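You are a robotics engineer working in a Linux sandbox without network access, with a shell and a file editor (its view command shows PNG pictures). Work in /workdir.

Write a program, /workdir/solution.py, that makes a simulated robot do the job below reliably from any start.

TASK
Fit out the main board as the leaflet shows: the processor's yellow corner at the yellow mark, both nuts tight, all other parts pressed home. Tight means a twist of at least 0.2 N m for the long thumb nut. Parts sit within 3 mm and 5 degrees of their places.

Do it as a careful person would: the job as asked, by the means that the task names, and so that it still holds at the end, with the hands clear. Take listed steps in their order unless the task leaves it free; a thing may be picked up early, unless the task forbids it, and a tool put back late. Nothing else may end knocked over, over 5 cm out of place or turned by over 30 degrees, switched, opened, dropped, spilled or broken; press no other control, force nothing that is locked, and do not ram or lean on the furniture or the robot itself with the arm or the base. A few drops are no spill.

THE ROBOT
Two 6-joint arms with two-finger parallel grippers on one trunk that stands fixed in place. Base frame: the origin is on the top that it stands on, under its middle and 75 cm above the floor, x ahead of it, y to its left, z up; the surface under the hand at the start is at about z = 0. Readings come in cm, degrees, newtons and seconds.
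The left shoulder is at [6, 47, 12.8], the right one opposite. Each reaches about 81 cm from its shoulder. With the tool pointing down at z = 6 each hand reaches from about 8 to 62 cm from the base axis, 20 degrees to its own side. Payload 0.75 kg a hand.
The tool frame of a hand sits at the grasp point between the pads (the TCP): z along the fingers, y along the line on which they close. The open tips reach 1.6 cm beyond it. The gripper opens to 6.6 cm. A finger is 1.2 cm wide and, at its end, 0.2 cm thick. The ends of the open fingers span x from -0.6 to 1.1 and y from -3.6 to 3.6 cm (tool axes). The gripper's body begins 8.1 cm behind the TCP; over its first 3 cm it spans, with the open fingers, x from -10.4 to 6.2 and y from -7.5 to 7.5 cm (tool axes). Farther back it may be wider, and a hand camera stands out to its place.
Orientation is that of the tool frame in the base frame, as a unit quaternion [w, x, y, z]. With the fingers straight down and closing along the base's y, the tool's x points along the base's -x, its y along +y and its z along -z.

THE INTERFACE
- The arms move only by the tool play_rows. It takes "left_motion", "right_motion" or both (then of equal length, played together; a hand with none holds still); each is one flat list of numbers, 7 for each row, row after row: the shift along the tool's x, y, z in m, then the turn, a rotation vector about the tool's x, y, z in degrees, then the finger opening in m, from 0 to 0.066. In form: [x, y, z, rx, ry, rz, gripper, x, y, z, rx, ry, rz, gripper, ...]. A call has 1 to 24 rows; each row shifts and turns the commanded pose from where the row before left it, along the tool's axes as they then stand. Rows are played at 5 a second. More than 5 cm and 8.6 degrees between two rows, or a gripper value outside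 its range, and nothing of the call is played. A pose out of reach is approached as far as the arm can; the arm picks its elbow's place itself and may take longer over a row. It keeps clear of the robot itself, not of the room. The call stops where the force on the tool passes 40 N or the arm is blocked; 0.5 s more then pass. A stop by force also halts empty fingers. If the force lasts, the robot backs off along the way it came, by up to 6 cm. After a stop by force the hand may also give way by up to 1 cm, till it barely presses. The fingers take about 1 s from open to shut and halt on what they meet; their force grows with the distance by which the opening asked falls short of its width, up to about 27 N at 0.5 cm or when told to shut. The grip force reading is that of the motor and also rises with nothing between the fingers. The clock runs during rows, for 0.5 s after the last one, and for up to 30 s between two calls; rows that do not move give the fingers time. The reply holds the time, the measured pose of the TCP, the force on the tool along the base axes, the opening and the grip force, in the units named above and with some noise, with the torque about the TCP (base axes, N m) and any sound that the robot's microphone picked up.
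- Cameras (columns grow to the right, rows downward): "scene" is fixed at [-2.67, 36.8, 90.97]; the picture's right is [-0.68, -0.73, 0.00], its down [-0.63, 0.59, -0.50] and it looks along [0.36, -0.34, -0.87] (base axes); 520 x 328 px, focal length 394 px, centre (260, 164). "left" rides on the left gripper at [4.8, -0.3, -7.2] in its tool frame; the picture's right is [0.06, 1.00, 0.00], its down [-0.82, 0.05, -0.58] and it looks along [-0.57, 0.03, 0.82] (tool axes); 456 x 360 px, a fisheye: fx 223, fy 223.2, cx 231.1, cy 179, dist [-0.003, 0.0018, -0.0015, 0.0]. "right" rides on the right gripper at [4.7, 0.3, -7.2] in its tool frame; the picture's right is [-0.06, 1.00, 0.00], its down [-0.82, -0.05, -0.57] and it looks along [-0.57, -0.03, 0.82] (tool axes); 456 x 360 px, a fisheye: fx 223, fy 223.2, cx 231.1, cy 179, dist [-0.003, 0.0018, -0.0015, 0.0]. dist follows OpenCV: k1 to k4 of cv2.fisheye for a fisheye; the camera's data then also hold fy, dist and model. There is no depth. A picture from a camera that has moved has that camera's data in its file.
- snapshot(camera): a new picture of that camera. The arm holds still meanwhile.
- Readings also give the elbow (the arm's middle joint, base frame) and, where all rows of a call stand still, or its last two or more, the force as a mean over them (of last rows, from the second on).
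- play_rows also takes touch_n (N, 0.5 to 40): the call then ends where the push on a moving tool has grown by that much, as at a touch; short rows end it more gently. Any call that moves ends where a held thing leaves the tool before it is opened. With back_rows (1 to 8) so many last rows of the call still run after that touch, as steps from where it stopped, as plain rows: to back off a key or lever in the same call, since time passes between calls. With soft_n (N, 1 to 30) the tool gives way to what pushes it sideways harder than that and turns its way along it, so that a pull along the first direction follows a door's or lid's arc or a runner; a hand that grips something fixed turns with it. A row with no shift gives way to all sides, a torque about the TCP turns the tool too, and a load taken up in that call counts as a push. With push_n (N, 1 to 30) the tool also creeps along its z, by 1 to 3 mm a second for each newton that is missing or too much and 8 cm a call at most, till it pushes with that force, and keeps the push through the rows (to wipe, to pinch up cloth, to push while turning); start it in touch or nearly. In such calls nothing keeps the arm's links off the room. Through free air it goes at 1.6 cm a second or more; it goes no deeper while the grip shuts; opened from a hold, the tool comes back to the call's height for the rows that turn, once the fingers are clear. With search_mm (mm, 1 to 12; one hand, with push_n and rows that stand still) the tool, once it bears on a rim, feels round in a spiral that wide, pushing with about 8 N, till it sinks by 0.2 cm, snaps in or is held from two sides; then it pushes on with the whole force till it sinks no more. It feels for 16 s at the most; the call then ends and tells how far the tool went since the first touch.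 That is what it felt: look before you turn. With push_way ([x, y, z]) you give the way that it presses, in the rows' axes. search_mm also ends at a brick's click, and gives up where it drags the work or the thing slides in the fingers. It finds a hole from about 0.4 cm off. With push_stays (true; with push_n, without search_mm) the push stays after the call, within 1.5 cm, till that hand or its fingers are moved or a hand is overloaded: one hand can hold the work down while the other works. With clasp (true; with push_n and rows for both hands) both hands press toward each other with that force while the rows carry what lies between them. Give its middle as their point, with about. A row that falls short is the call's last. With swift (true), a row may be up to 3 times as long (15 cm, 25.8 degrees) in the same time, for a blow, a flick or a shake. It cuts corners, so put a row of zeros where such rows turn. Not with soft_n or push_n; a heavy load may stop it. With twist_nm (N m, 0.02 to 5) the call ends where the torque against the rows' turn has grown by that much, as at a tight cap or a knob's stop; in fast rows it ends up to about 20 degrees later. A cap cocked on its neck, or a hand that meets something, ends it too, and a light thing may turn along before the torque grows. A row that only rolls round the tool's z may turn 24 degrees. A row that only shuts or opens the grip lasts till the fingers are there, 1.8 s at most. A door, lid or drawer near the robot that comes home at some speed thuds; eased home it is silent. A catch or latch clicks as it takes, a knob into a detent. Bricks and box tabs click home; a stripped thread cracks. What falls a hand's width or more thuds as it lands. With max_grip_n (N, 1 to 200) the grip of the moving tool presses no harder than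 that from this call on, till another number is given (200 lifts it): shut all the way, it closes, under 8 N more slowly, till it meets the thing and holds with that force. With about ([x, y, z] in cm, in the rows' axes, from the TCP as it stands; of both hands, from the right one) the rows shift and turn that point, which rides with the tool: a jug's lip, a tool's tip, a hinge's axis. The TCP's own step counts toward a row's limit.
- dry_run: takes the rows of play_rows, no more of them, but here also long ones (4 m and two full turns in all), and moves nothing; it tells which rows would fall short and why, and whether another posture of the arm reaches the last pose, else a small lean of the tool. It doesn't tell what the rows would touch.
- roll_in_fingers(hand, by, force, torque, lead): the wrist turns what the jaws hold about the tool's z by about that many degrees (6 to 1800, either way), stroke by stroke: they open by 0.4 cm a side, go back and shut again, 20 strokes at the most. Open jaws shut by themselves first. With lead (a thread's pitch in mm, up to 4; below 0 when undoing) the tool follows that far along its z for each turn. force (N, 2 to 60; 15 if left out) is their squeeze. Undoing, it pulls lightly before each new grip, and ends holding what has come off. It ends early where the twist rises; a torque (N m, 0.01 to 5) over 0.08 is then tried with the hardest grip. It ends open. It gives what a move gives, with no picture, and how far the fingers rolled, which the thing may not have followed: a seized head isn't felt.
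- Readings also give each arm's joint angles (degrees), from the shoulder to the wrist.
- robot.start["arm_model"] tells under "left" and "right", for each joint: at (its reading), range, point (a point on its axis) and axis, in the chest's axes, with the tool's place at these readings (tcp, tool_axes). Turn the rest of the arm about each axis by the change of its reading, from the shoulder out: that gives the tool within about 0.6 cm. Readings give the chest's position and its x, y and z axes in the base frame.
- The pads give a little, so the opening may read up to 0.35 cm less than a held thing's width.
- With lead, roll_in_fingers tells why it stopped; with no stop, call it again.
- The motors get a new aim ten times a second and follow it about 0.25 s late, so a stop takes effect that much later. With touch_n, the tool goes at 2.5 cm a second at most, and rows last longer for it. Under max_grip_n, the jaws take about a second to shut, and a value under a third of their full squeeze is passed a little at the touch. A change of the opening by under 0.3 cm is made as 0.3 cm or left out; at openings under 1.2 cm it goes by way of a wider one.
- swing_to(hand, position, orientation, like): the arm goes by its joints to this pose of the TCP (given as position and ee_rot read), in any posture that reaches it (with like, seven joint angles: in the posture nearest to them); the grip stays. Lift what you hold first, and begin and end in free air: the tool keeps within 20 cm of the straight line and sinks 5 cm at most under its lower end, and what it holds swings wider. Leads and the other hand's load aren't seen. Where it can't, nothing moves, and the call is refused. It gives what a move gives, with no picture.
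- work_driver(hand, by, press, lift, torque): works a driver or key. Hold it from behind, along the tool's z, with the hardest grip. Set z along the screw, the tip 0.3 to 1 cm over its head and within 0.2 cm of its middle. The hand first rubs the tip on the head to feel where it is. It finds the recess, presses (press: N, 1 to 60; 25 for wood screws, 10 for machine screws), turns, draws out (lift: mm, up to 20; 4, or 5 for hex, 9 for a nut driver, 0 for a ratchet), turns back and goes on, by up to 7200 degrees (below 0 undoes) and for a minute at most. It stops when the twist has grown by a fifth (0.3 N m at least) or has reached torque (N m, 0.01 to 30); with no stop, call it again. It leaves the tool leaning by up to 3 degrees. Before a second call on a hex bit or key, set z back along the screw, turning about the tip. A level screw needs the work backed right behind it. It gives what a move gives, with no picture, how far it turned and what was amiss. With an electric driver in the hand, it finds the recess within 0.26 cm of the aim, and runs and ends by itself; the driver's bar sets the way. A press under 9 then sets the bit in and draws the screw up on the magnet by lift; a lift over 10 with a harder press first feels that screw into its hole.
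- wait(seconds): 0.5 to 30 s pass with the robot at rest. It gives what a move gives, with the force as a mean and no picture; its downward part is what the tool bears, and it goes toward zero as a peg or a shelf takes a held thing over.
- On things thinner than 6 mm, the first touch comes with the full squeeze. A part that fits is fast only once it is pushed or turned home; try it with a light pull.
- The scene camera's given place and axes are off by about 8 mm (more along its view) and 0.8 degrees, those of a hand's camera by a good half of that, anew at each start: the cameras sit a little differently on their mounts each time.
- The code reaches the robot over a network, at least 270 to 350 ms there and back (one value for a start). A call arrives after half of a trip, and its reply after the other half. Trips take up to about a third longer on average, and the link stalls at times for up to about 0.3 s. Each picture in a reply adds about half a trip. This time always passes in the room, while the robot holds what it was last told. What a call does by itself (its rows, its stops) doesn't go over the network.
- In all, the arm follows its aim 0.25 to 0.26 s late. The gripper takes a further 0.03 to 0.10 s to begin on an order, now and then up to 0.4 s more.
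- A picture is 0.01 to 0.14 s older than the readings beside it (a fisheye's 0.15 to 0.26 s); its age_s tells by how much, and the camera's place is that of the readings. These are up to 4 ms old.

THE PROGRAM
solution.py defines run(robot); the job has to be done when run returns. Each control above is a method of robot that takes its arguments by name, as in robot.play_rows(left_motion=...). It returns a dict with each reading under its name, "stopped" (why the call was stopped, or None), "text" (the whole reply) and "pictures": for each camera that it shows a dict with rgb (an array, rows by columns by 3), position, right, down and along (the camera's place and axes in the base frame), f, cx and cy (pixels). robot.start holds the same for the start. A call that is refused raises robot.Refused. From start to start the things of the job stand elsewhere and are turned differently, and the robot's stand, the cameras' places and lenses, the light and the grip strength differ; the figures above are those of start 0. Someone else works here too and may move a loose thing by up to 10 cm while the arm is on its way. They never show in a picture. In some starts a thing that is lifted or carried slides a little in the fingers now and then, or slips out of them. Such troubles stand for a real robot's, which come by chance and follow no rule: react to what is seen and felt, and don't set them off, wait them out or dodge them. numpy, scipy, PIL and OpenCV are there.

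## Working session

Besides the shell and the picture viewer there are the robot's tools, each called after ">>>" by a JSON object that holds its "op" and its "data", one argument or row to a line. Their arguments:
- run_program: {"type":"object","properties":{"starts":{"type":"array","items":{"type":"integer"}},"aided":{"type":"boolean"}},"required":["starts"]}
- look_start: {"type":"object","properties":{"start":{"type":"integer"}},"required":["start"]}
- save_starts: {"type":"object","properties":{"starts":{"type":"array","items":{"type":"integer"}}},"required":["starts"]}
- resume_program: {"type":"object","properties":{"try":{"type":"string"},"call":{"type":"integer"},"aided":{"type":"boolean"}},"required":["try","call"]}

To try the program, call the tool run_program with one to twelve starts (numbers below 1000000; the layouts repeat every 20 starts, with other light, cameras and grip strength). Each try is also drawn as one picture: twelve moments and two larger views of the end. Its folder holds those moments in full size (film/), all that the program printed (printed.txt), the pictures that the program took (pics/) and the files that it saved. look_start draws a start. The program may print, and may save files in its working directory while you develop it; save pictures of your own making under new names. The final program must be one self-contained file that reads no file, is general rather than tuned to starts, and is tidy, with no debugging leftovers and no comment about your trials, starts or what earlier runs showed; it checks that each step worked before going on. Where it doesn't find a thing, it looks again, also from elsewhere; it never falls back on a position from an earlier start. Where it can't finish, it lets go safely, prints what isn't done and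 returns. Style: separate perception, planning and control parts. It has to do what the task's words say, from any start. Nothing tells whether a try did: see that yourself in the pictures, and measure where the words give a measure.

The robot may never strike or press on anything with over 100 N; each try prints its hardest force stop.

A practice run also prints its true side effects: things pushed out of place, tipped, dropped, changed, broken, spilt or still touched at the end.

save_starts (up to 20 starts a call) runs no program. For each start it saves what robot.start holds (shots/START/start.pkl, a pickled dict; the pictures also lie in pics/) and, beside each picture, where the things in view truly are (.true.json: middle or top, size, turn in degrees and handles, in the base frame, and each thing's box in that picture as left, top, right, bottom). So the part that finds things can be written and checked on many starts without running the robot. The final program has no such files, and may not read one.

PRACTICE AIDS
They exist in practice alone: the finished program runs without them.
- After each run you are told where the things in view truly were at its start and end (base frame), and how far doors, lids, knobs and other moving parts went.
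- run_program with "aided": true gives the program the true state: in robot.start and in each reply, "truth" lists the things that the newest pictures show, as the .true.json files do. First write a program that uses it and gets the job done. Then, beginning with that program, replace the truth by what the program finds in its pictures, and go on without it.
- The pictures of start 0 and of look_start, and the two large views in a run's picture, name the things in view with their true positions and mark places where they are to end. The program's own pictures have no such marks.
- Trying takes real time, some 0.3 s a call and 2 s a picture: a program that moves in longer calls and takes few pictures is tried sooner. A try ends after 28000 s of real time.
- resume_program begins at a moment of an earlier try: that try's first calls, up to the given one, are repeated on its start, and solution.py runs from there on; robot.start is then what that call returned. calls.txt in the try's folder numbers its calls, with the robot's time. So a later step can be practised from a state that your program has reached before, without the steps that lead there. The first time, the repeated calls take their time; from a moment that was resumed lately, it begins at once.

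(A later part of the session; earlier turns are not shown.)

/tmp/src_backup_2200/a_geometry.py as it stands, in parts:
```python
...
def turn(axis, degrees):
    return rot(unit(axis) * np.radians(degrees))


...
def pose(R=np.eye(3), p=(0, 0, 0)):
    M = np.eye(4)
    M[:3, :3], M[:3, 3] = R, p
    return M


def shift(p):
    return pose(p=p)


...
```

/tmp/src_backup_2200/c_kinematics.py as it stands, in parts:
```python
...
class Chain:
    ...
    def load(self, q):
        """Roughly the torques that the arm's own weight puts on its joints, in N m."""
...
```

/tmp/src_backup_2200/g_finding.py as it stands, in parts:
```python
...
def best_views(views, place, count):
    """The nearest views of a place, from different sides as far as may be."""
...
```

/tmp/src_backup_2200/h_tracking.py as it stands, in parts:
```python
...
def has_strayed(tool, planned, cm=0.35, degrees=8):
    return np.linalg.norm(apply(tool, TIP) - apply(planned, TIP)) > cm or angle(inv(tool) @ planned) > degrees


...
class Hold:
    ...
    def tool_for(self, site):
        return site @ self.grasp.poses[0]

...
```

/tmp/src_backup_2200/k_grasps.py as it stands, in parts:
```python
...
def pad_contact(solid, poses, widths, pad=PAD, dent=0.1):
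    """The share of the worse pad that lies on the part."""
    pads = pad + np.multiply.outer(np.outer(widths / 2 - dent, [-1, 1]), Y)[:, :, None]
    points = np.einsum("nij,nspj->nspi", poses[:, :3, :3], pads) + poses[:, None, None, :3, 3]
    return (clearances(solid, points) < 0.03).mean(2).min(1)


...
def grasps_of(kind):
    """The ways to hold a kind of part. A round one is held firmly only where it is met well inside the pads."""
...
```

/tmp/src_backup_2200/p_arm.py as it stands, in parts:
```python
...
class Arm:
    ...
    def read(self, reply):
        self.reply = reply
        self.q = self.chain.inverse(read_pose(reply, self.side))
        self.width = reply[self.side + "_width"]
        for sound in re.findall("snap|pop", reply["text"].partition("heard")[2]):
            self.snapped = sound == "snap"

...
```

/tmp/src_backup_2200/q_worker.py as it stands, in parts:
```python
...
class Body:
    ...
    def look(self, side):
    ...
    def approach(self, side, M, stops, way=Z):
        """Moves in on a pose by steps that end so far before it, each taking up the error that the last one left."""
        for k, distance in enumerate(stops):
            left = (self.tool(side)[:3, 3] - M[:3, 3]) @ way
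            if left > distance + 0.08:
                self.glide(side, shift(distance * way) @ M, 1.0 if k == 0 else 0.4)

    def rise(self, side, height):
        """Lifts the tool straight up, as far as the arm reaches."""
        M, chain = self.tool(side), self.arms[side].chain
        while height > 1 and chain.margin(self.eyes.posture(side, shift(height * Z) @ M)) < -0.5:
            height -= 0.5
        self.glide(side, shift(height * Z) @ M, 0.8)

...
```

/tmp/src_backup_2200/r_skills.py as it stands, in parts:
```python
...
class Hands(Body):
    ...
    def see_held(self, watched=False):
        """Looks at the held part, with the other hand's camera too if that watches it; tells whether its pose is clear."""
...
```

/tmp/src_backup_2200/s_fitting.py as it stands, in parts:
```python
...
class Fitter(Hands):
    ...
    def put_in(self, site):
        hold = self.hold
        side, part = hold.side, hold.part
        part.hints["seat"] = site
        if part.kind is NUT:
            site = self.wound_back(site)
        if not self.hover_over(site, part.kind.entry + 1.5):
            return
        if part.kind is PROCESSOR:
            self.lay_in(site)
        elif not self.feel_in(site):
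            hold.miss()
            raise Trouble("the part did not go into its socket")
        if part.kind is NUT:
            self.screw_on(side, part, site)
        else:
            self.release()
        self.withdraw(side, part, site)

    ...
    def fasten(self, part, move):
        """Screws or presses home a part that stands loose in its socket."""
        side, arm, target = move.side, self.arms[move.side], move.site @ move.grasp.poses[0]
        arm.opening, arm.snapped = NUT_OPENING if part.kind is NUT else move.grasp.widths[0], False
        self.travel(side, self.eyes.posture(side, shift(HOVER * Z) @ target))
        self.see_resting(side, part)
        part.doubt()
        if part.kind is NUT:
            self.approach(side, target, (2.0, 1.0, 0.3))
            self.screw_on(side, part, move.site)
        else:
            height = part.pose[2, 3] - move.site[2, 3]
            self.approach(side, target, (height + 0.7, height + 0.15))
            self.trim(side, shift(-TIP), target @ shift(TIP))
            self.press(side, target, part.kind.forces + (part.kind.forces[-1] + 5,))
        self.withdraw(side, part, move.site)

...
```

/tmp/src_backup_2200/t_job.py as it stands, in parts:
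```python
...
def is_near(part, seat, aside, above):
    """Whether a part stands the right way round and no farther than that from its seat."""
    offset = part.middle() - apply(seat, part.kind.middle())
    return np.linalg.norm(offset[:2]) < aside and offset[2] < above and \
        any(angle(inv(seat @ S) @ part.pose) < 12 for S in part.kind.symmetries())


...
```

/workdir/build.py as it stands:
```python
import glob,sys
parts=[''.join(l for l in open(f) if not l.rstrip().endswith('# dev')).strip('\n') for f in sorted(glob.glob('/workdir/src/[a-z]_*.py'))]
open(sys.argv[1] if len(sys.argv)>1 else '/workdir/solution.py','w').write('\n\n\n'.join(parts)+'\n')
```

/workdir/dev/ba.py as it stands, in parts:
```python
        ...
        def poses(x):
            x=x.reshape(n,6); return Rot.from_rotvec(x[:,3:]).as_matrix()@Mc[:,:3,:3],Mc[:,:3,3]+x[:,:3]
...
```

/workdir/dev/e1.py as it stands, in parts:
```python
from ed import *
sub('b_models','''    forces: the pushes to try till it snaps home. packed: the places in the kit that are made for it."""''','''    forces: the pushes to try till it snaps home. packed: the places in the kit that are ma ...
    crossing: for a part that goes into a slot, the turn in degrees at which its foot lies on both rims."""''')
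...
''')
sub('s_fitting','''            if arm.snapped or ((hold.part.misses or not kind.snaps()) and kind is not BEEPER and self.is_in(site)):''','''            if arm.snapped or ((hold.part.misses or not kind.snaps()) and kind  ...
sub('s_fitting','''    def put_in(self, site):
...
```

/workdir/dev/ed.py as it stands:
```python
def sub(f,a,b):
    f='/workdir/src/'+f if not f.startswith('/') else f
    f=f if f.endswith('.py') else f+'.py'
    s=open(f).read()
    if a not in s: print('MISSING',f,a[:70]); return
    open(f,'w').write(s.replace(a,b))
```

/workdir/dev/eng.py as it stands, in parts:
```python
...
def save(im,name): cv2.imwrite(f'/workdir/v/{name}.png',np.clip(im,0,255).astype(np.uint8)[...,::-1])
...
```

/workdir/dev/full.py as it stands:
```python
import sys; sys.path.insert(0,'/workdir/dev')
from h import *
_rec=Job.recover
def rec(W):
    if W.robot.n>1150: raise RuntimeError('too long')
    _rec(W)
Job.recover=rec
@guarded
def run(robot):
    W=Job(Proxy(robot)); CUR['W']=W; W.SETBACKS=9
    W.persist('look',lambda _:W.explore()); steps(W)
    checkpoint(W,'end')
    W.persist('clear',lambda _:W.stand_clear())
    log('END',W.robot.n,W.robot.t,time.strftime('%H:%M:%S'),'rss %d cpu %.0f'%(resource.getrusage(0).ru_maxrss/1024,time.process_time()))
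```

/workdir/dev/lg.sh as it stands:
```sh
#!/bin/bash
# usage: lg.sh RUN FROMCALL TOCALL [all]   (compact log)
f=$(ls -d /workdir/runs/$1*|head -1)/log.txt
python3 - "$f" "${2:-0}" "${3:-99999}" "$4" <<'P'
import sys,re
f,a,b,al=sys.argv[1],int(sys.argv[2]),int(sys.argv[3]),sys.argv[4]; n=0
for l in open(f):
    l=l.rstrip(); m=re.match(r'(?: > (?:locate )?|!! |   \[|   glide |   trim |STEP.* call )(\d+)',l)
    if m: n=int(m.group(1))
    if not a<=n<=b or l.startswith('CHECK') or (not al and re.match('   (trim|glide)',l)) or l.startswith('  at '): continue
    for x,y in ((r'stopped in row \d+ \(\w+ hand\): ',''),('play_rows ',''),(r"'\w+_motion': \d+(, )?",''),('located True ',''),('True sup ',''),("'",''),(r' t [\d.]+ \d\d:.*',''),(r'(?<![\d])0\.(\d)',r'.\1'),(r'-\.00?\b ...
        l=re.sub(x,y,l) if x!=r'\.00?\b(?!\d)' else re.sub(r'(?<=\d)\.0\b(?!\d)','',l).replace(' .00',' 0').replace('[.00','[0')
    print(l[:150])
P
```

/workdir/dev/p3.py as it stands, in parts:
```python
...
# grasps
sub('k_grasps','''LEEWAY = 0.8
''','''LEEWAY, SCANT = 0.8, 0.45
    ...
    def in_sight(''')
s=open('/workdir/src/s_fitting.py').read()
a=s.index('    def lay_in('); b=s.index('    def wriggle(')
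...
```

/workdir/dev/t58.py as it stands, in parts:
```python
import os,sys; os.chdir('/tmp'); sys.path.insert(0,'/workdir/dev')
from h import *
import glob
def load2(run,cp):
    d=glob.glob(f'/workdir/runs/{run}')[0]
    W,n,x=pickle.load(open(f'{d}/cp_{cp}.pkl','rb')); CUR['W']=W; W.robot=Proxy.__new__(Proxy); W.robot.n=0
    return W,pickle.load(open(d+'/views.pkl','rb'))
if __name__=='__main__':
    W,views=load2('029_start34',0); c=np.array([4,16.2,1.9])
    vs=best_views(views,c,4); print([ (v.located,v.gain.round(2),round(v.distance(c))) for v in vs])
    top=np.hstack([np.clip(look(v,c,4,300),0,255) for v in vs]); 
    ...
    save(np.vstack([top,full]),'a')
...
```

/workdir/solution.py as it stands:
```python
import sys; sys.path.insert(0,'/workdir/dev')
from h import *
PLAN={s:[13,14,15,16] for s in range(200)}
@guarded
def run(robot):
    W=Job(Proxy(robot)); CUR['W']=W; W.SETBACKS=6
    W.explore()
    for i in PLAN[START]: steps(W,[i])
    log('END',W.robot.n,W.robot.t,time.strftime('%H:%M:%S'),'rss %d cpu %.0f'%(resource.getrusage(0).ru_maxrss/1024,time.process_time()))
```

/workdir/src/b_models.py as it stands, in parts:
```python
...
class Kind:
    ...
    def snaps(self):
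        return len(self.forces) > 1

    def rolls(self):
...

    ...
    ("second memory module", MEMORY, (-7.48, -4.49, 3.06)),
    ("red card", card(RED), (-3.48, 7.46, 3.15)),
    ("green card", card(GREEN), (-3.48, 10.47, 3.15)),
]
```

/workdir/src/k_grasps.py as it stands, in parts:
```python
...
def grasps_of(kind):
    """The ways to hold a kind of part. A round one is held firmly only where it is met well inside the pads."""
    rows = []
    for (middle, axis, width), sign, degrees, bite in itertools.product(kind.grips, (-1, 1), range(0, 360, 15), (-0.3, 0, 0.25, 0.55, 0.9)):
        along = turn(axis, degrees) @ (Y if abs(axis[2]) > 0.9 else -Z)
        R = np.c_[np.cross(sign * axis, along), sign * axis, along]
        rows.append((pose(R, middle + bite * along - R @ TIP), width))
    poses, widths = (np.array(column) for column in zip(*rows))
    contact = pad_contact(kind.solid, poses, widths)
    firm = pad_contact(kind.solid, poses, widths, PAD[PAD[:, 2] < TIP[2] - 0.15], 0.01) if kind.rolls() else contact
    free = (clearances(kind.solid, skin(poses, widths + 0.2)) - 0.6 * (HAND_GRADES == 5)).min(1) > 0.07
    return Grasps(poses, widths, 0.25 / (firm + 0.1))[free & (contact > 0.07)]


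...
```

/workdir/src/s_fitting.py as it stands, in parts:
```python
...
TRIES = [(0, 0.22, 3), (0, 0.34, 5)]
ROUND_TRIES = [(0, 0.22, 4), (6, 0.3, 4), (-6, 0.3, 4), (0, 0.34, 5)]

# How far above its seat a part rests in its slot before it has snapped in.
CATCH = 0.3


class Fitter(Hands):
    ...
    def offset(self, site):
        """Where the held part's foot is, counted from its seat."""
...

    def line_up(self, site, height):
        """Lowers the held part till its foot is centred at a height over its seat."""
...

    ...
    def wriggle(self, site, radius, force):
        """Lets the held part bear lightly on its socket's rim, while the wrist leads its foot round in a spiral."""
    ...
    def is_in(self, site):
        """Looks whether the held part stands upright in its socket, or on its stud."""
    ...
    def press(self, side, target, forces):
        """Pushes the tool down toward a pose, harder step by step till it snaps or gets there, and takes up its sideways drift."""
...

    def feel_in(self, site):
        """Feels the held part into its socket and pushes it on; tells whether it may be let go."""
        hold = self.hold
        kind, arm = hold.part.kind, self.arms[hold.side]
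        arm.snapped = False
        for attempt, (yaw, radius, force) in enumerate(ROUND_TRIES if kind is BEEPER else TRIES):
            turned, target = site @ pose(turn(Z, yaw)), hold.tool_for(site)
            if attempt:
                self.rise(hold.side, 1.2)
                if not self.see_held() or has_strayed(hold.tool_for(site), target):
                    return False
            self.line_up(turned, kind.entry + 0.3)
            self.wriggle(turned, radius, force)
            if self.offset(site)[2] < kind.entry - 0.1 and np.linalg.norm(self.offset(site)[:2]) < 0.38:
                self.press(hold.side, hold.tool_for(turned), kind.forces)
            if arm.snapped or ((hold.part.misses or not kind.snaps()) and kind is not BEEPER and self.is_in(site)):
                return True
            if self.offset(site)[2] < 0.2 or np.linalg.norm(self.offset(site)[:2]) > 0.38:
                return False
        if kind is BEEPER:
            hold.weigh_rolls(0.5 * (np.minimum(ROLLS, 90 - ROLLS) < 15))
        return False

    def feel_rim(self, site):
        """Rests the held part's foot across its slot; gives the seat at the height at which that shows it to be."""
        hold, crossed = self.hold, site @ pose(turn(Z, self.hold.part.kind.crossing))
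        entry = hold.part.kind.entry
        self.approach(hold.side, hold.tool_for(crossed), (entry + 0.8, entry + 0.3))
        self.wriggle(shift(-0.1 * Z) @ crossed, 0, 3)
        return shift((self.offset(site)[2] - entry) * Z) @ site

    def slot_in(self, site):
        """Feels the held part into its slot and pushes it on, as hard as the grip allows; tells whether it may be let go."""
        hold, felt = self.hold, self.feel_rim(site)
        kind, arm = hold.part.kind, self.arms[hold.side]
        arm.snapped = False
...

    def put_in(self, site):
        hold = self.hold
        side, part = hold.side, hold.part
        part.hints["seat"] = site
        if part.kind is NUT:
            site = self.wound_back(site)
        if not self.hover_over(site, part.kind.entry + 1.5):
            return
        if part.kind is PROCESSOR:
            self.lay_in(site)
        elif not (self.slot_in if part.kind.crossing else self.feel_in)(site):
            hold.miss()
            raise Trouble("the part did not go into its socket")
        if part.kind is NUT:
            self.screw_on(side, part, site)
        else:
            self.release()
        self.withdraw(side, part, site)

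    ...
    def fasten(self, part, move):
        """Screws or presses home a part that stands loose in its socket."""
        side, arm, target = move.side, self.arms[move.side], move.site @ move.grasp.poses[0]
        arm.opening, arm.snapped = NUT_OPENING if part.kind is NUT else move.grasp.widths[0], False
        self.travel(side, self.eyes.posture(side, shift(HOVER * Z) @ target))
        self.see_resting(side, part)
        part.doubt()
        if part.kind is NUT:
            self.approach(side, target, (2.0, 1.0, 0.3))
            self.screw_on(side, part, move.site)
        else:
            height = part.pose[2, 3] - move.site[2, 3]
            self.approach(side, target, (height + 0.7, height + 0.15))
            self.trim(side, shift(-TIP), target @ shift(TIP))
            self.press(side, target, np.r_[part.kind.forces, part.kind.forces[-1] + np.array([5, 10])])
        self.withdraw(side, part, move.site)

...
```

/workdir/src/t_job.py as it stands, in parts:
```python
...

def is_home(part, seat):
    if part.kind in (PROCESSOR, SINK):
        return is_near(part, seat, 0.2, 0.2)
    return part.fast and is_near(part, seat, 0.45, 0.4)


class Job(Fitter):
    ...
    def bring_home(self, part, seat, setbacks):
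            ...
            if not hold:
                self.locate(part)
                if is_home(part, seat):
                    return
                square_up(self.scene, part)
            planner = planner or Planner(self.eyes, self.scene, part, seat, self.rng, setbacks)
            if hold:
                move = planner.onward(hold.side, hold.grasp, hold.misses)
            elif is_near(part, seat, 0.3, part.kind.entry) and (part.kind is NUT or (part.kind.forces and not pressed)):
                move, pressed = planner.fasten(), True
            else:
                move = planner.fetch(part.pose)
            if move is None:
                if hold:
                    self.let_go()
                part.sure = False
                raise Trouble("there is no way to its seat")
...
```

```bash
cd /workdir; cat src/f_scene.py; grep -n "class Judge" -A95 src/g_finding.py; grep -n "def settled" -B1 -A28 src/*.py | cut -d- -f3- | head -50
```

```text
# ======================================================================================
# Perception: what stands where
# ======================================================================================

CELL, CORNER, CELLS = 0.1, np.array([-36.0, -56.0]), (740, 1120)


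def cell_of(points):
    index = ((points[..., :2] - CORNER) / CELL + 0.5).astype(np.int32)
    return np.clip(index[..., 0], 0, CELLS[0] - 1), np.clip(index[..., 1], 0, CELLS[1] - 1)


def raise_heights(heights, solid, M):
    """Draws the top of a solid into a map of heights."""
    for piece in solid.pieces:
        corners, normals = apply(M, piece.corners), piece.normals @ M[:3, :3].T
        (i0, j0), (i1, j1) = cell_of(corners.min(0)), cell_of(corners.max(0))
        x, y = CORNER[0] + CELL * np.arange(i0, i1 + 1)[:, None], CORNER[1] + CELL * np.arange(j0, j1 + 1)
        top, bottom = np.full((len(x), len(y)), corners[:, 2].max()), np.full((len(x), len(y)), -1e3)
        for normal, offset in zip(normals, piece.offsets + normals @ M[:3, 3] + 0.01):
            z = (offset - normal[0] * x - normal[1] * y) / (normal[2] if abs(normal[2]) > 1e-5 else 1e-5)
            top, bottom = (top, np.maximum(bottom, z)) if normal[2] < -1e-5 else (np.minimum(top, z), bottom)
        window = heights[i0:i1 + 1, j0:j1 + 1]
        window[:] = np.where(top >= bottom, np.maximum(window, top), window)
    return heights


class Tints:
    """Pixels as brightness and two hues, ready to be compared with colours."""

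    def __init__(self, rgb):
        self.level, self.a, self.b = np.moveaxis(rgb @ OPPONENT.T.astype(np.float32), -1, 0)
        clipped = np.maximum(rgb.max(-1) - 225, 0)
        self.weight = (2.5 + 0.01 * self.level + 0.075 * np.hypot(self.a, self.b) + 0.1 * clipped) ** -2

    def unlike(self, colour, darkest=0.4):
        """Squared error of each pixel against a colour, in any light from darkest on and with some sheen."""
        level, a, b = np.moveaxis(np.asarray(colour, np.float32) @ OPPONENT.T.astype(np.float32), -1, 0)
        light = (level * self.level / 400 + (a * self.a + b * self.b) * self.weight) / (level ** 2 / 400 + (a * a + b * b) * self.weight)
        light = np.clip(light, darkest, 1.2)
        sheen = self.level - light * level
        return (sheen / np.where(sheen > 0, 22, 10)) ** 2 + ((self.a - light * a) ** 2 + (self.b - light * b) ** 2) * self.weight


@dataclass(eq=False)
class Part:
    """What is known of a part.

    pose: None while it is missing. place: where to look for it. views: those taken since it last moved.
    hints: poses that it may well have. ghosts: places where it seemed to be, and the fingers met nothing.
    sure: its pose is beyond doubt. alarms: how often it was wrongly thought to have left that pose.
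    fast: it has been snapped or screwed home. misses: how often it has missed its seat. step: the step that it has done."""
    kind: Kind
    pose: np.ndarray = None
    place: np.ndarray = None
    views: list = field(default_factory=list)
    hints: dict = field(default_factory=dict)
    ghosts: list = field(default_factory=list)
    sure: bool = False
    alarms: int = 0
    fast: bool = False
    misses: int = 0
    step: str = None

    def middle(self):
        return apply(self.pose, self.kind.middle())

    def doubt(self):
        """Notes that the part may have moved."""
        self.place, self.views, self.sure = self.middle(), [], False

    def lose(self):
        self.doubt()
        self.place[2], self.hints["last"], self.pose = min(self.place[2], BOARD_TOP), self.pose, None


class Scene:
    """The parts, and the heights of everything else that a hand could meet."""

    def __init__(self):
        self.parts = [Part(kind) for _, kind, _ in STEPS]
        self.mat, self.kit = np.eye(4), KIT
        self.floor = raise_heights(np.zeros(CELLS, np.float32), KIT, np.eye(4))
        self.open_ground = cv2.dilate((self.floor[::5, ::5] > 0).astype(np.uint8), np.ones((21, 21))) > 0
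        self.blanket = 7.0
        self.clutter = self.clutter_heights()

    def bodies(self, without=None):
        return [(part.kind.solid, part.pose) for part in self.parts if part.pose is not None and part is not without]

    def surroundings(self, without=None):
        return [(self.kit, np.eye(4))] + self.bodies(without) + GROUND

    def slide(self, D):
        """Moves everything by D but the board and what stands on it."""
        self.mat = D @ self.mat
        self.kit = kit_with(self.mat)
        self.floor = raise_heights(np.zeros(CELLS, np.float32), self.kit, np.eye(4))
        for part in self.parts:
            if part.pose is not None and (np.abs(part.middle()[:2]) > BOARD.high[:2]).any():
                part.pose, part.views = D @ part.pose, [replace(view, pose=D @ view.pose) for view in part.views]

    def supports(self, without=None):
        """The heights of what a part could rest on."""
        return cv2.erode(self.heights(without), np.ones((3, 3)))

    def clutter_heights(self):
        """Wherever a wide patch of ground is not known to be open, something is taken to stand.

        Before the mat that is the leaflet's stand, steep in front and sheer at its sides; beyond the mat's ends it is a heap."""
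        closed = cv2.morphologyEx((~self.open_ground).astype(np.uint8), cv2.MORPH_OPEN, np.ones((19, 19)))
        stand = 1.8 * cv2.distanceTransform(np.repeat(closed, 8, axis=1), cv2.DIST_L2, 5)[:, 4::8] * 5 * CELL
        heap = closed * np.minimum(3.5 + cv2.distanceTransform(closed, cv2.DIST_L2, 5) * 5 * CELL, 14)
        beyond = np.abs(CORNER[1] + CELL * np.arange(2, CELLS[1], 5)) > 37
        return cv2.resize(np.where(beyond, heap, np.minimum(stand, 26)), CELLS[::-1])

    def map_ground(self, views, base):
        """Marks as open the ground where the views show bare table; the robot's base stands at the given pose."""
        x, y = (CORNER[k] + CELL * np.arange(2, CELLS[k], 5) for k in (0, 1))
        ground = np.dstack(np.meshgrid(x, y, [0.0], indexing="ij"))
        votes = np.zeros(ground.shape[:2])
        for view in views:
            pixels = view.project(ground)
            near = np.linalg.norm(ground - view.pose[:3, 3], axis=-1) < 2.6 * view.pose[2, 3]
            bare = view.shows(pixels) & near & (Tints(view.sample(pixels)).unlike(TABLE, 0.55) < 9)
            votes += cv2.morphologyEx(bare.astype(np.uint8), cv2.MORPH_OPEN, np.ones((3, 3)))
        mat = cv2.dilate((self.floor[2::5, 2::5] > 0).astype(np.uint8), np.ones((5, 5))) > 0
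        patches = cv2.connectedComponents(((votes > 0) | mat).astype(np.uint8), connectivity=4)[1]
        self.open_ground = patches == patches[mat][0]
        self.blanket, self.clutter = 0.0, raise_heights(self.clutter_heights(), STANDS, base)

    def heights(self, without=None):
        heights = self.floor.copy()
        for solid, M in self.bodies(without):
            raise_heights(heights, solid, M)
        return heights
299:class Judge:
300-    """Weighs poses of a part against a set of views."""
301-
302-    def __init__(self, kind, views, bodies, heights):
303-        self.kind, self.views, self.bodies, self.heights = kind, views, bodies, heights
304-
305-    def refine(self, M, information, reaches):
306-        """Fits a pose to the edges; one that floats or sinks into its ground is worth less."""
307-        fit = fit_pose(self.views, self.kind.solid, M, self.bodies, spread(0.3, 8) if information is None else information, reaches)
308-        outline = apply(fit.pose, looks_of(self.kind).outline + self.kind.middle())
309-        gaps = outline[:, 2] - self.heights[cell_of(outline)]
310-        worth = 0.5 if np.quantile(gaps, 0.1) < -0.3 else 0.8 if gaps.min() > 0.6 else 1
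311-        return Sighting(self.kind, fit.pose, worth * fit.match, resting=information is not None)
312-
313-    def ranked(self, poses, reaches, least=0.0):
314-        """What the poses lead to, left free or made to rest, the best first."""
315-        found = [self.refine(*start, reaches) for M in poses for start in ((M, None), settled(self.kind, M, self.heights))]
316-        found = sorted(found, key=lambda sighting: -sighting.edges)
317-        found = [sighting for sighting in found[:5] if sighting.edges >= max(found[0].edges - 0.2, least)]
318-        for sighting in found:
319-            sighting.likeness = likeness(self.kind, sighting.pose, self.views[:3], self.bodies)
320-        return sorted(found, key=lambda sighting: -sighting.merit())
321-
322-    def best(self, poses, trust=0.0):
323-        """The best sighting that some rough poses lead to, or None. A rival has to be better by more than trust."""
324-        found = self.ranked(poses, (5, 4, 3, 2, 2)) if self.views else []
325-        if not found or found[0].merit() < 0.5:
326-            return found[0] if found else None
327-        found += self.ranked([sighting.pose for sighting in found[:2]], (4, 3, 2, 2))
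328-        best = max(found, key=Sighting.merit)
329-        found += self.ranked(rivals(self.kind, best.pose), (5, 4, 3, 2, 2), best.edges - 0.35)
330-        best = max(found, key=lambda sighting: sighting.merit() + trust * (sighting is best))
331-        best.lead = best.merit() + trust - max([s.merit() for s in found if self.kind.askew(s.pose, best.pose) > 50] + [0])
332-        return best
333-
334-
335-def sight(kind, place, views, bodies, heights, rng):
336-    """The best sighting of a kind of part near a place, or None."""
337-    views = best_views(views, place, 5)
338-    packed = [shift(p) @ pose(turn(Z, a)) for p in kind.packed if np.linalg.norm(p + kind.middle() - place) < 0.1
339-              for a in range(0, 360 // min(kind.turns, 4), 90 if kind is PROCESSOR else 180)]
340-    return Judge(kind, views, bodies, heights).best(packed or (views and rough_poses(kind, Patches(kind, place, views, bodies), heights, rng)))
341-
342-
343-def overlaps(sighting, bodies):
344-    inner = 0.8 * (sighting.kind.solid.points - sighting.kind.middle()) + sighting.kind.middle()
345-    return any((solid.clearance(apply(inv(M) @ sighting.pose, inner)) < 0).mean() > 0.15 for solid, M in bodies)
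346-
347-
348-def sightings(scene, part, chart, views, rng):
349-    """Sightings of a part: at its hints, at the places made for it, and where the chart shows its colour."""
350-    kind, known = part.kind, scene.bodies()
351-    bodies, heights = scene.surroundings(), scene.supports()
352-    for M in part.hints.values():
353-        yield Judge(kind, best_views(views, apply(M, kind.middle()), 5), bodies, heights).best([M])
354-    for place in itertools.chain([p + kind.middle() for p in kind.packed], chart.places(kind, known, 5)):
355-        yield sight(kind, place, views, bodies, heights, rng)
356-
357-
358-def find_parts(scene, parts, views, rng, least=0.75, shunned=()):
359-    """Places those of the parts that the views show with the least merit; big ones first, as they hide others.
360-
361-    For the rest, it notes where to look closer. Sightings at the shunned places count for less."""
362-    missing = sorted(parts, key=lambda part: -looks_of(part.kind).areas.mean())
363-    chart = Chart(scene, views, list({part.kind: None for part in missing}))
364-    for part in missing:
365-        best, top = None, 0.4
366-        for found in filter(None, sightings(scene, part, chart, views, rng)):
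367-            merit = found.merit() * 0.75 ** sum(np.linalg.norm(ghost - found.middle()) < 0.7 for ghost in (*part.ghosts, *shunned))
368-            if merit > top and not overlaps(found, scene.bodies()):
369-                best, top = found, merit
370-            if top > 1.25 and best.clear():
371-                break
372-        if best:
373-            part.place = best.middle()
374-        if top > least:
375-            part.pose, part.views = best.pose, best_views(views, part.place, 4)
376-            part.sure = best.clear() and sum(view.distance(part.place) < 32 for view in part.views) > 1
377-            part.alarms *= "last" in part.hints and np.linalg.norm(part.hints["last"][:3, 3] - part.pose[:3, 3]) < 0.5
378-
379-
380-def find_several(scene, parts, views, rng):
381-    """Places the parts that show plainly before the others, so that none of these can claim their places."""
382-    for least in (1.1, 0.75):
383-        missing = [part for part in parts if part.pose is None]
384-        if missing:
385-            find_parts(scene, missing, views, rng, least)

src/g_finding.py:276:def settled(kind, M, heights):
    """The nearest pose in which the part rests on the level ground under it, and the information that resting gives."""
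    up, ups = M[2, :3], all_rests(kind)[:, 2]
    free = [Z]
    if kind.rolls():
        ups[:, :2] = np.linalg.norm(ups[:, :2], axis=1, keepdims=True) * unit(up[:2])
        free += [unit(M[:3, 2] * [1, 1, 0])] if abs(up[2]) < 0.9 else []
    R, middle = between(M[:3, :3] @ ups[(ups @ up).argmax()], Z) @ M[:3, :3], apply(M, kind.middle())
    outline = looks_of(kind).outline @ R.T + middle
    middle[2] += np.median(heights[cell_of(outline)]) - outline[:, 2].min()
    information = spread([0.3, 0.3, 0.03], 0.7)
    information[3:, 3:] *= np.eye(3) - 0.995 * np.transpose(free) @ free
    return pose(R, middle - R @ kind.middle()), information


def rivals(kind, M):
    """The other poses in which the bulk of the part would take up the same room."""
    bulk = max(kind.solid.pieces, key=lambda piece: np.ptp(piece.corners, axis=0).prod())
    size = np.ptp(bulk.corners, axis=0)
    R = SQUARE_TURNS[(np.abs(np.abs(SQUARE_TURNS) @ size - size) < 0.25).all(1)]
    return [M @ pose(R[k], bulk.centre - R[k] @ bulk.centre) for k in distinct(kind, R, np.argsort(-np.trace(R, 0, 1, 2)), 8, 25)[1:]]


class Judge:
    """Weighs poses of a part against a set of views."""

    def __init__(self, kind, views, bodies, heights):
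        self.kind, self.views, self.bodies, self.heights = kind, views, bodies, heights
```

```bash
cd /workdir/runs; /workdir/dev/lg.sh 032_start56 151 178 all | grep -v -E "closed|fingers |glide" | sed -E 's/np\.|array//g' | cut -c1-150 | head -40; /workdir/dev/lg.sh 032_start56 215 232 all | grep -v -E "closed|fingers |glide" | sed -E 's/np\.|array//g' | cut -c1-150 | head -20;  /workdir/dev/lg.sh 032_start56 290 330 all | grep -v -E "closed|fingers |glide" | sed -E 's/np\.|array//g' | cut -c1-150 | head -40
```

```text
 > 151 seat l w.8 t1 c.1
 BOARD moved [-.12 .07 0 | .0 .0 .1]
 held1 True m 1.08 1.28 [.01 .06 -.11 | 1.2 -.6 .1] w .70 T[-.07 -.03 .05] yaw -90/0 tilt 1/2
 wr< [-.03 .12 .88 | .2 .1 9.8]
 wr> [-.02 -.05 .63 | 0 -.1 9.6]
 wr< [0 0 .91 | 0 -.2 .2]
 wr> [-.01 -.03 .55 | 0 -.2 .3]
 trim 166 [-.09 .06 .80 | .1 .1 -.1]
 trim 167 [-.08 .05 .82 | .1 .1 -.1]
 trim 168 [.12 -.09 .82 | -.3 -.4 -.2]
 wr< [.12 -.09 .86 | -.3 -.4 -.2]
 wr> [-.12 .05 .41 | .4 0 -.3]
 bore 12 to [-.11 -.13 .41 | -.1 -.1 -.4]
 bore 18 to [-.10 -.06 .40 | -.1 -.1 -.5]
 confirm False False [0 0 0 | .0 .0 .0] T[.72 2.03 2.15] yaw 15/0 tilt 95/0
!! 175 red card: is not where it should be
 > locate 175 [-3.48 7.03 3. ]
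 find 2 views (([-4.23, 5.03, 4.03]), ([ .19, .98, -.08]), True_, T[-.03 .03 .03] yaw 15/-8 tilt 95/95)
 > 215 seat l w.8 t2 c.1
 BOARD moved [-.11 .13 0 | .0 .0 .0]
 held1 True m 1.00 1.09 [0 .01 -.01 | .2 .0 .1] w .70 T[.20 .09 -.19] yaw -90/0 tilt 2/1
 wr< [.01 -.01 .97 | .0 .0 10]
 wr> [.15 .08 .43 | .0 -.1 10.2]
 trim 225 [.03 -.03 .73 | -.3 -.2 .1]
 wr< [.03 -.03 .56 | -.3 -.2 .1]
 wr> [.16 .36 .08 | .5 .0 .1]
!! 227 red card: did not go into its socket
 held1 False m .68 1.10 [.47 .01 -.92 | .4 6.7 -1] w .54 T[.36 .31 -.49] yaw -89/0 tilt 5/1
 > 229 inspect
 held2 True m 1.17 1.19 [.20 -.03 -.29 | 2.3 2.3 -.4] w .54 T[.06 -.03 -.07] yaw -86/1 tilt 52/50
 > 290 seat l w.8 t1 c.1
 held1 True m .85 .94 [.01 -.02 0 | -.2 -.1 -.1] w .70 T[0 .05 -.09] yaw -90/0 tilt 2/1
 wr< [0 0 .95 | .3 .2 9.9]
 wr> [0 -.01 .48 | -.2 -.2 9.9] True
 trim 300 [-.02 -.09 1.00 | -.3 .1 .2]
 trim 301 [-.07 0 1.01 | -.1 .2 .2]
 trim 302 [-.06 -.01 1.02 | -.1 .2 .2]
 wr< [-.06 -.01 .90 | -.1 .2 .2]
 wr> [-.03 -.01 .39 | 0 -.3 .2]
 trim 308 [-.01 -.02 .79 | 0 -.1 .1]
 wr< [-.01 -.02 .67 | 0 -.1 .1]
 wr> [-.06 .06 .31 | 0 .3 .4]
 bore 12 to [0 -.09 .28 | -.3 -.3 .3]
 bore 18 to [0 -.07 .25 | -.4 -.3 .3]
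 confirm False False [0 0 0 | .0 .0 .0] T[.02 1.24 .15] yaw -90/-0 tilt 26/0
!! 315 green card: is not where it should be
 > locate 315 [-3.48 10.04 3. ]
 find 2 views (([-3.48, 8.85, 6.07]), ([.01, .44, .9 ]), True_, T[.02 .05 .07] yaw -90/0 tilt 26/26)
 > 319 NO MOVE
 > 319 shove l w.0 t20lo c20.7 @-4.3,15.3 up[.0, .4, .9]
 > locate 324 [-4.343 13.775 6.067]
 find 2 views (([-3.48, 8.82, 6.13]), ([.01, .46, .89]), True_, T[.02 .02 .13] yaw -90/0 tilt 26/27)
 > 328 NO MOVE
 > 328 shove l w.0 t20 c21.8 @-5.2,13.5 up[.0, .5, .9]
```

```bash
cd /workdir/dev; ls /workdir/runs/032_start56/data | tr '\n' ' ' | cut -c1-700; echo; ls /workdir/runs/032_start56/pics | sed -n '1,200p' | tr '\n' ' ' | cut -c1-1500; cat > t71.py <<'E'
from t58 import *
W,views=load2('032_start56',16)
d='/workdir/runs/032_start56/data/'
ims=[]
for f,c,h in [('0175_confirm',(-3.48,7.46,3.7),3.6),('0175_confirm',(-3.48,10.47,3.7),3.6),('0315_confirm',(-3.48,10.47,3.7),3.6)]:
    D=pickle.load(open(d+f+'.pkl','rb')); v=D['view']
    ims.append(np.clip(look(v,np.array(c),h,450),0,255))
c=np.array([-3.48,9,3.7]); vs=best_views(views,c,3)
save(np.vstack([np.hstack(ims),np.hstack([np.clip(look(v,c,3.6,450),0,255) for v in vs])]),'a')
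E
python3 t71.py 2>&1 | tail -3
```

```text
0044_confirm.pkl 0050_held.pkl 0054_held.pkl 0057_held.pkl 0073_confirm.pkl 0075_confirm.pkl 0087_confirm.pkl 0093_held.pkl 0097_held.pkl 0100_held.pkl 0118_confirm.pkl 0124_held.pkl 0126_held.pkl 0137_held.pkl 0140_held.pkl 0151_held.pkl 0154_held.pkl 0175_confirm.pkl 0182_confirm.pkl 0188_held.pkl 0190_held.pkl 0201_held.pkl 0204_held.pkl 0215_held.pkl 0218_held.pkl 0229_held.pkl 0233_held.pkl 0236_held.pkl 0249_confirm.pkl 0255_held.pkl 0257_held.pkl 0268_held.pkl 0272_held.pkl 0283_held.pkl 0286_held.pkl 0290_held.pkl 0293_held.pkl 0315_confirm.pkl 0365_confirm.pkl 0371_held.pkl 0373_held.pkl 

000_left.json 000_left.png 000_right.json 000_right.png 000_scene.json 000_scene.png 006_left.json 006_left.png 008_left.json 008_left.png 011_left.json 011_left.png 013_left.json 013_left.png 016_left.json 016_left.png 018_left.json 018_left.png 021_left.json 021_left.png 023_left.json 023_left.png 026_left.json 026_left.png 029_left.json 029_left.png 031_left.json 031_left.png 035_right.json 035_right.png 038_right.json 038_right.png 040_right.json 040_right.png 043_right.json 043_right.png 045_right.json 045_right.png 048_right.json 048_right.png 050_right.json 050_right.png 053_right.json 053_right.png 056_right.json 056_right.png 063_right.json 063_right.png 067_right.json 067_right.png 068_left.json 068_left.png 072_right.json 072_right.png 092_right.json 092_right.png 094_right.json 094_right.png 109_right.json 109_right.png 115_right.json 115_right.png 119_right.json 119_right.png 120_left.json 120_left.png 124_right.json 124_right.png 145_left.json 145_left.png 151_left.json 151_left.png 154_left.json 154_left.png 157_right.json 157_right.png 164_right.json 164_right.png 165_left.json 165_left.png 169_right.json 169_right.png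 172_left.json 172_left.png 180_left.json 180_left.png 181_right.json 181_right.png 185_left.json 185_left.png 208_left.json 208_left.png 210_left.json 210_left.png 212_left.json 212_left.png 216_left.json 216_left.png 222_left.json 222_left.png 224_left.json 224_left.png 228_right.json 228_right.png 235_right.json 235_right.png 236_left.json 236
```

View /workdir/v/a.png

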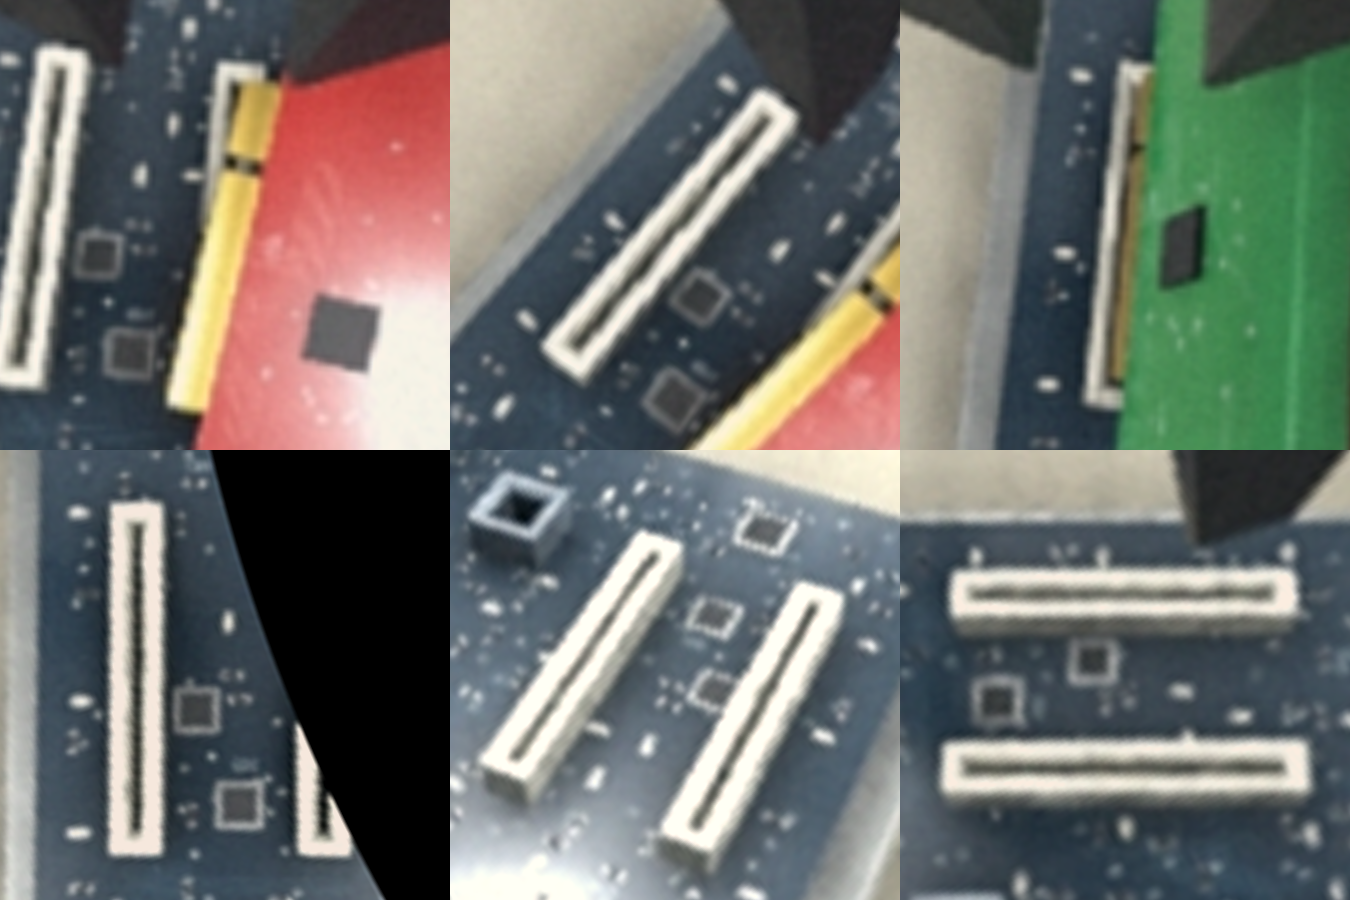

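```bash
cd /workdir/runs; for a in "032_start50 50 90" "032_start52 78 141" "032_start56 54 85"; do /workdir/dev/lg.sh $a all | grep -v -E "closed|fingers |glide|trim|wr<" | sed -E 's/np\.|array//g; s/ yaw [-0-9]+\/[-0-9]+//' | cut -c1-130 | head -34; echo; done
```

```text
 > 50 seat r w.7 t1 c.2
 BOARD moved [.08 .06 0 | .0 .0 .0]
 held1 True m 1.29 1.29 [-.01 0 -.01 | .1 -.4 .1] w .58 T[.09 -.01 -.03] tilt 1/1
 wr> [.11 .10 .68 | .4 -.3 4]
 wr> [-.06 -.07 .51 | -.1 -.1 .1]
 bore 14 to [-.03 .01 .32 | .1 -.3 .3]
 bore 21 to [-.04 .02 .34 | .1 .1 .3]
 confirm ok [.01 -.16 .04 | -3.8 -.5 0] T[.01 -.04 -.05] tilt 3/4
 > 68 faste r w5.4 t0 c.1
 BOARD moved [-.04 -.10 0 | .0 .0 .1]
 confirm ok [.05 0 -.06 | .3 -.9 .0] T[.04 -.05 -.11] tilt 3/4
 bore 14 to [.02 .11 3.55]
 bore 21 to [-.05 .02 3.56]
 bore 28 to [-.12 -.18 3.6 ]
 bore 33 to [-.02 -.09 3.55]
 bore 38 to [ .03 -0. 3.57]
 confirm ok [.04 .07 .09 | .3 -1.9 0] T[.03 .01 -.02] tilt 3/5
 > 80 pick r w.7 t5 c.6
 BOARD moved [.03 .12 0 | .0 .0 0]
 confirm ok [.01 -.05 -.09 | -.2 .4 .0] T[.05 -.03 -.11] tilt 3/4
 held1 True m 1.33 1.32 [-.08 .02 -.09 | .5 .6 .2] w .58 T[.08 .07 .05] tilt 4/4
 > 88 seat r w.7 t1 c.2
 held1 True m 1.30 1.36 [-.01 .01 -.02 | .2 -.2 .2] w .58 T[.06 .08 .03] tilt 1/0

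 > 78 seat r w.7 t1 c.1
 held1 True m 1.19 1.21 [.03 .01 -.03 | .2 .9 0] w .59 T[.05 -.04 -.08] tilt 1/1
 wr> [.05 .07 .64 | .2 0 4.1] True
 wr> [.02 .05 .47 | .0 -.1 -.2]
 bore 14 to [.03 .08 .47 | .5 -.1 0]
 bore 21 to [.02 .08 .48 | .5 -.1 0]
 confirm ok [.01 -.19 .27 | -5.4 .1 .0] T[.03 -.13 .08] tilt 1/5
 > 96 faste r w5.4 t0 c.1
 confirm ok [-.03 .34 -.07 | 6.3 .5 .0] T[.02 .03 .02] tilt 1/1
 bore 14 to [ .09 -.02 3.73]
 bore 21 to [ .13 -.03 3.72]
 bore 28 to [ .04 -.04 3.72]
 bore 33 to [-.13 -.04 3.75]
 [106] the force on the tool passed its limit at 42 N (the readings are from after the stop); SYNC
 bore 38 to [ .13 -.01 3.74]
 confirm ok [.01 -.03 .02 | -.8 .2 -.2] T[.03 .03 .04] tilt 2/1
 > 109 pick r w.7 t1 c.4
 confirm ok [.01 -.02 -.07 | .4 .3 .2] T[.06 0 -.03] tilt 2/1
 held1 True m 1.01 1.06 [-.03 -.01 -.03 | -.2 -.7 -.1] w .59 T[.03 0 -.08] tilt 2/1
 > 117 seat r w.7 t1 c.1
 held1 True m .92 .96 [0 0 0 | 0 .2 -.1] w .59 T[-.02 0 -.04] tilt 2/0
 wr> [.18 .03 .61 | .3 -.3 3.6]
 wr> [.02 .05 .46 | .0 -.2 .1]
 bore 14 to [.03 .03 .39 | .2 0 -.1]
 bore 21 to [-.02 -.03 .22 | .2 0 .1]
 confirm ok [-.03 -.03 -.04 | .7 .8 .1] T[.01 -.04 -.03] tilt 2/1
 > 133 faste r w5.4 t0 c.1
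 confirm ok [.05 .06 .01 | .6 -1 -.1] T[.03 0 -.02] tilt 2/1
 bore 14 to [ .28 -.06 3.59]
 [140] heard: snap
 bore 21 to [-.01 .01 3.38] True
STEP 15 red card call 141
 > 141 pick l w1.8 t3 c4.8
 confirm ok [0 -.01 -.01 | .5 -.1 -.1] T[.05 .03 -.03] tilt 87/86

 > 54 seat r w.7 t2 c.2
 BOARD moved [.10 -.04 0 | .0 .0 -.1]
 held1 True m .92 1.06 [0 .05 .01 | .5 -.3 -.2] w .59 T[.04 .10 -.20] tilt 2/1
 wr> [-.01 .02 .48 | .0 -.1 3.9]
 wr> [.03 .05 .30 | .1 -.1 -.2]
 bore 14 to [.05 .14 .12 | .4 -.1 -.2]
 bore 21 to [.04 .15 .11 | .7 -.3 -.2]
 confirm ok [-.02 -.03 .20 | -2.9 2 .0] T[.05 .06 .11] tilt 2/3
 > 73 faste r w5.4 t0 c.1
 BOARD moved [.14 .11 0 | .0 .0 .0]
 confirm ok [.07 -.07 -.18 | .3 -1.5 .0] T[.08 -.02 -.07] tilt 2/3
 bore 14 to [-.05 .04 3.67]
 bore 21 to [-.05 .04 3.67]
 [81] the force on the tool passed its limit at 40 N (the readings are from after the stop); SYNC
 bore 28 to [-.05 .09 3.79]
 bore 33 to [-.12 .06 3.64]
 [84] heard: snap
 bore 38 to [ .02 -.13 3.3 ] True
STEP 14 second memory module call 85
 > 85 pick r w.7 t1 c.5
 confirm ok [.04 .01 .02 | .1 -.4 -.2] T[-.16 -.08 .47] tilt 0/2
```

```bash
cd /workdir/dev; cat > e2.py <<'E'
from ed import *
s=open('/workdir/src/s_fitting.py').read()
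a=s.index('    def feel_rim(self, site):'); b=s.index('    def put_in(self, site):')
s=s[:a]+s[b:]
open('/workdir/src/s_fitting.py','w').write(s)
sub('s_fitting','''
# How far above its seat a part rests in its slot before it has snapped in.
CATCH = 0.3
''','''SLOT_TRIES = [(0, 0.24, 5), (0, 0.34, 6)]
''')
sub('s_fitting','''        elif not (self.slot_in if part.kind.crossing else self.feel_in)(site):''','''        elif not self.feel_in(site):''')
sub('s_fitting','''    def feel_in(self, site):
''','''    def feel_rim(self, site):
        """Rests the held part's foot across its slot, which levels it in the fingers; gives the seat at the height so felt."""
        hold, entry = self.hold, self.hold.part.kind.entry
        crossed = site @ pose(turn(Z, hold.part.kind.crossing))
        self.approach(hold.side, hold.tool_for(crossed), (entry + 0.8, entry + 0.3))
        self.wriggle(crossed, 0, 5)
        height = self.offset(site)[2] - entry
        self.rise(hold.side, 1.1)
        return shift(height * Z) @ site

    def feel_in(self, site):
''')
sub('s_fitting','''        for attempt, (yaw, radius, force) in enumerate(ROUND_TRIES if kind is BEEPER else TRIES):
            turned, target = site @ pose(turn(Z, yaw)), hold.tool_for(site)
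            if attempt:
                self.rise(hold.side, 1.2)
                if not self.see_held() or has_strayed(hold.tool_for(site), target):
                    return False
            self.line_up(turned, kind.entry + 0.3)
            self.wriggle(turned, radius, force)
            if self.offset(site)[2] < kind.entry - 0.1 and np.linalg.norm(self.offset(site)[:2]) < 0.38:
                self.press(hold.side, hold.tool_for(turned), kind.forces)
            if arm.snapped or ((hold.part.misses or not kind.snaps()) and kind is not BEEPER and self.is_in(site)):
                return True
            if self.offset(site)[2] < 0.2 or np.linalg.norm(self.offset(site)[:2]) > 0.38:
                return False
''','''        for attempt, (yaw, radius, force) in enumerate(ROUND_TRIES if kind is BEEPER else SLOT_TRIES if kind.crossing else TRIES):
            target = hold.tool_for(site)
            if attempt:
                self.rise(hold.side, 1.2 + 0.4 * bool(kind.crossing))
                if not self.see_held() or has_strayed(hold.tool_for(site), target):
                    return False
            aim = self.feel_rim(site) if kind.crossing else site @ pose(turn(Z, yaw))
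            self.line_up(aim, kind.entry + 0.3)
            self.wriggle(aim, radius, force)
            if self.offset(aim)[2] < kind.entry - 0.1 and np.linalg.norm(self.offset(aim)[:2]) < 0.38:
                self.press(hold.side, hold.tool_for(aim), kind.forces[:2 + hold.part.misses] if kind.crossing else kind.forces)
            if arm.snapped or ((hold.part.misses or not kind.snaps()) and kind is not BEEPER and self.is_in(site)):
                return True
            if self.offset(aim)[2] < 0.2 or np.linalg.norm(self.offset(aim)[:2]) > 0.38:
                return False
''')
sub('s_fitting','''np.r_[part.kind.forces, part.kind.forces[-1] + np.array([5, 10])])''','''part.kind.forces + (part.kind.forces[-1] + 5,))''')
sub('k_grasps','''    """The ways to hold a kind of part. A round one is held firmly only where it is met well inside the pads."""''',
'''    """The ways to hold a kind of part.

    A round one is held firmly only where it is met well inside the pads, and a card only by the pads' very ends."""''')
sub('k_grasps','''    firm = pad_contact(kind.solid, poses, widths, PAD[PAD[:, 2] < TIP[2] - 0.15], 0.01) if kind.rolls() else contact
''','''    firm = pad_contact(kind.solid, poses, widths, PAD[PAD[:, 2] < TIP[2] - 0.15], 0.01) if kind.rolls() else contact
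    if kind.crossing:
        firm = np.where(widths < 1, pad_contact(kind.solid, poses, widths, PAD[PAD[:, 2] > TIP[2] - 0.4]) ** 2 * contact ** 0.5, firm)
''')
sub('b_models','(-3.48, 7.46, 3.15)','(-3.53, 7.46, 3.15)')
sub('b_models','(-3.48, 10.47, 3.15)','(-3.53, 10.47, 3.15)')
sub('t_job','''def is_home(part, seat):''','''def is_in_socket(part, seat):
    """Whether a part stands in its socket. One that stands upright at a slot can be nowhere else."""
    doubt = 0.25 * bool(part.kind.crossing)
    return is_near(part, seat, 0.3 + doubt, part.kind.entry + doubt)


def is_home(part, seat):''')
sub('t_job','''elif is_near(part, seat, 0.3, part.kind.entry) and (''','''elif is_in_socket(part, seat) and (''')
E
python3 e2.py; cat > t72.py <<'E'
from t58 import *
for k in (STEPS[15][1],MEMORY):
    G=grasps_of(k); tips=(G.poses@[*TIP,1])[:,:3]; lean=np.degrees(np.arccos(-G.poses[:,2,2].clip(-1,1)))
    a=0 if k is not MEMORY else 1
    for i in np.flatnonzero((G.widths<1)&(np.abs(tips[:,a])<0.8)&(lean<50)&(G.poses[:,a,2]>-0.01))[::1]:
        if G.poses[i,1-a,1]>0: print('lean %.0f tip %s cost %.2f'%(lean[i],tips[i].round(2),G.costs[i]))
    print()
E
python3 t72.py 2>&1 | head -50
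```

```text
lean 45 tip [-0.76  0.    4.26] cost 1.58
lean 0 tip [0.  0.  5.2] cost 0.84
lean 0 tip [0.  0.  4.9] cost 0.34
lean 0 tip [0.   0.   4.65] cost 0.31
lean 0 tip [0.   0.   4.35] cost 1.40
lean 0 tip [0. 0. 4.] cost 2.50
lean 45 tip [-0.21  0.    5.11] cost 0.63
lean 45 tip [0.  0.  4.9] cost 0.35
lean 45 tip [0.18 0.   4.72] cost 0.31
lean 45 tip [0.39 0.   4.51] cost 0.62
lean 45 tip [0.64 0.   4.26] cost 1.58
lean 30 tip [-0.15  0.    5.16] cost 0.81
lean 30 tip [0.  0.  4.9] cost 0.33
lean 30 tip [0.13 0.   4.68] cost 0.33
lean 30 tip [0.28 0.   4.42] cost 0.76
lean 30 tip [0.45 0.   4.12] cost 2.42
lean 15 tip [-0.08  0.    5.19] cost 0.99
lean 15 tip [-0.   0.   4.9] cost 0.35
lean 15 tip [0.06 0.   4.66] cost 0.30
lean 15 tip [0.14 0.   4.37] cost 0.94
lean 15 tip [0.23 0.   4.03] cost 2.50

lean 0 tip [0.  0.  2.8] cost 0.34
lean 0 tip [0.  0.  2.5] cost 0.29
lean 0 tip [0.   0.   2.25] cost 0.27
lean 0 tip [0.   0.   1.95] cost 0.24
lean 0 tip [0.  0.  1.6] cost 0.23
lean 15 tip [ 0.   -0.08  2.79] cost 0.34
lean 15 tip [0.  0.  2.5] cost 0.29
lean 15 tip [0.   0.06 2.26] cost 0.26
lean 15 tip [0.   0.14 1.97] cost 0.23
lean 15 tip [0.   0.23 1.63] cost 0.23
lean 30 tip [ 0.   -0.15  2.76] cost 0.32
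lean 30 tip [0.  0.  2.5] cost 0.27
lean 30 tip [0.   0.12 2.28] cost 0.25
lean 30 tip [0.   0.27 2.02] cost 0.23
lean 30 tip [0.   0.45 1.72] cost 0.23
lean 45 tip [ 0.   -0.21  2.71] cost 0.29
lean 45 tip [0.  0.  2.5] cost 0.25
lean 45 tip [0.   0.18 2.32] cost 0.24
lean 45 tip [0.   0.39 2.11] cost 0.23
lean 45 tip [0.   0.64 1.86] cost 0.23
```

```bash
cd /workdir/dev; cp full.py ../solution.py; python3 ../build.py /tmp/built.py && python3 -c "
import importlib.util,sys
s=importlib.util.spec_from_file_location('b','/tmp/built.py'); m=importlib.util.module_from_spec(s); sys.modules['b']=m; s.loader.exec_module(m); print('ok',len(open('/tmp/built.py').readlines()))"; df -h /workdir | tail -1
```

```text
ok 2916
/dev/vda        252G   20G   62G  24% /
```

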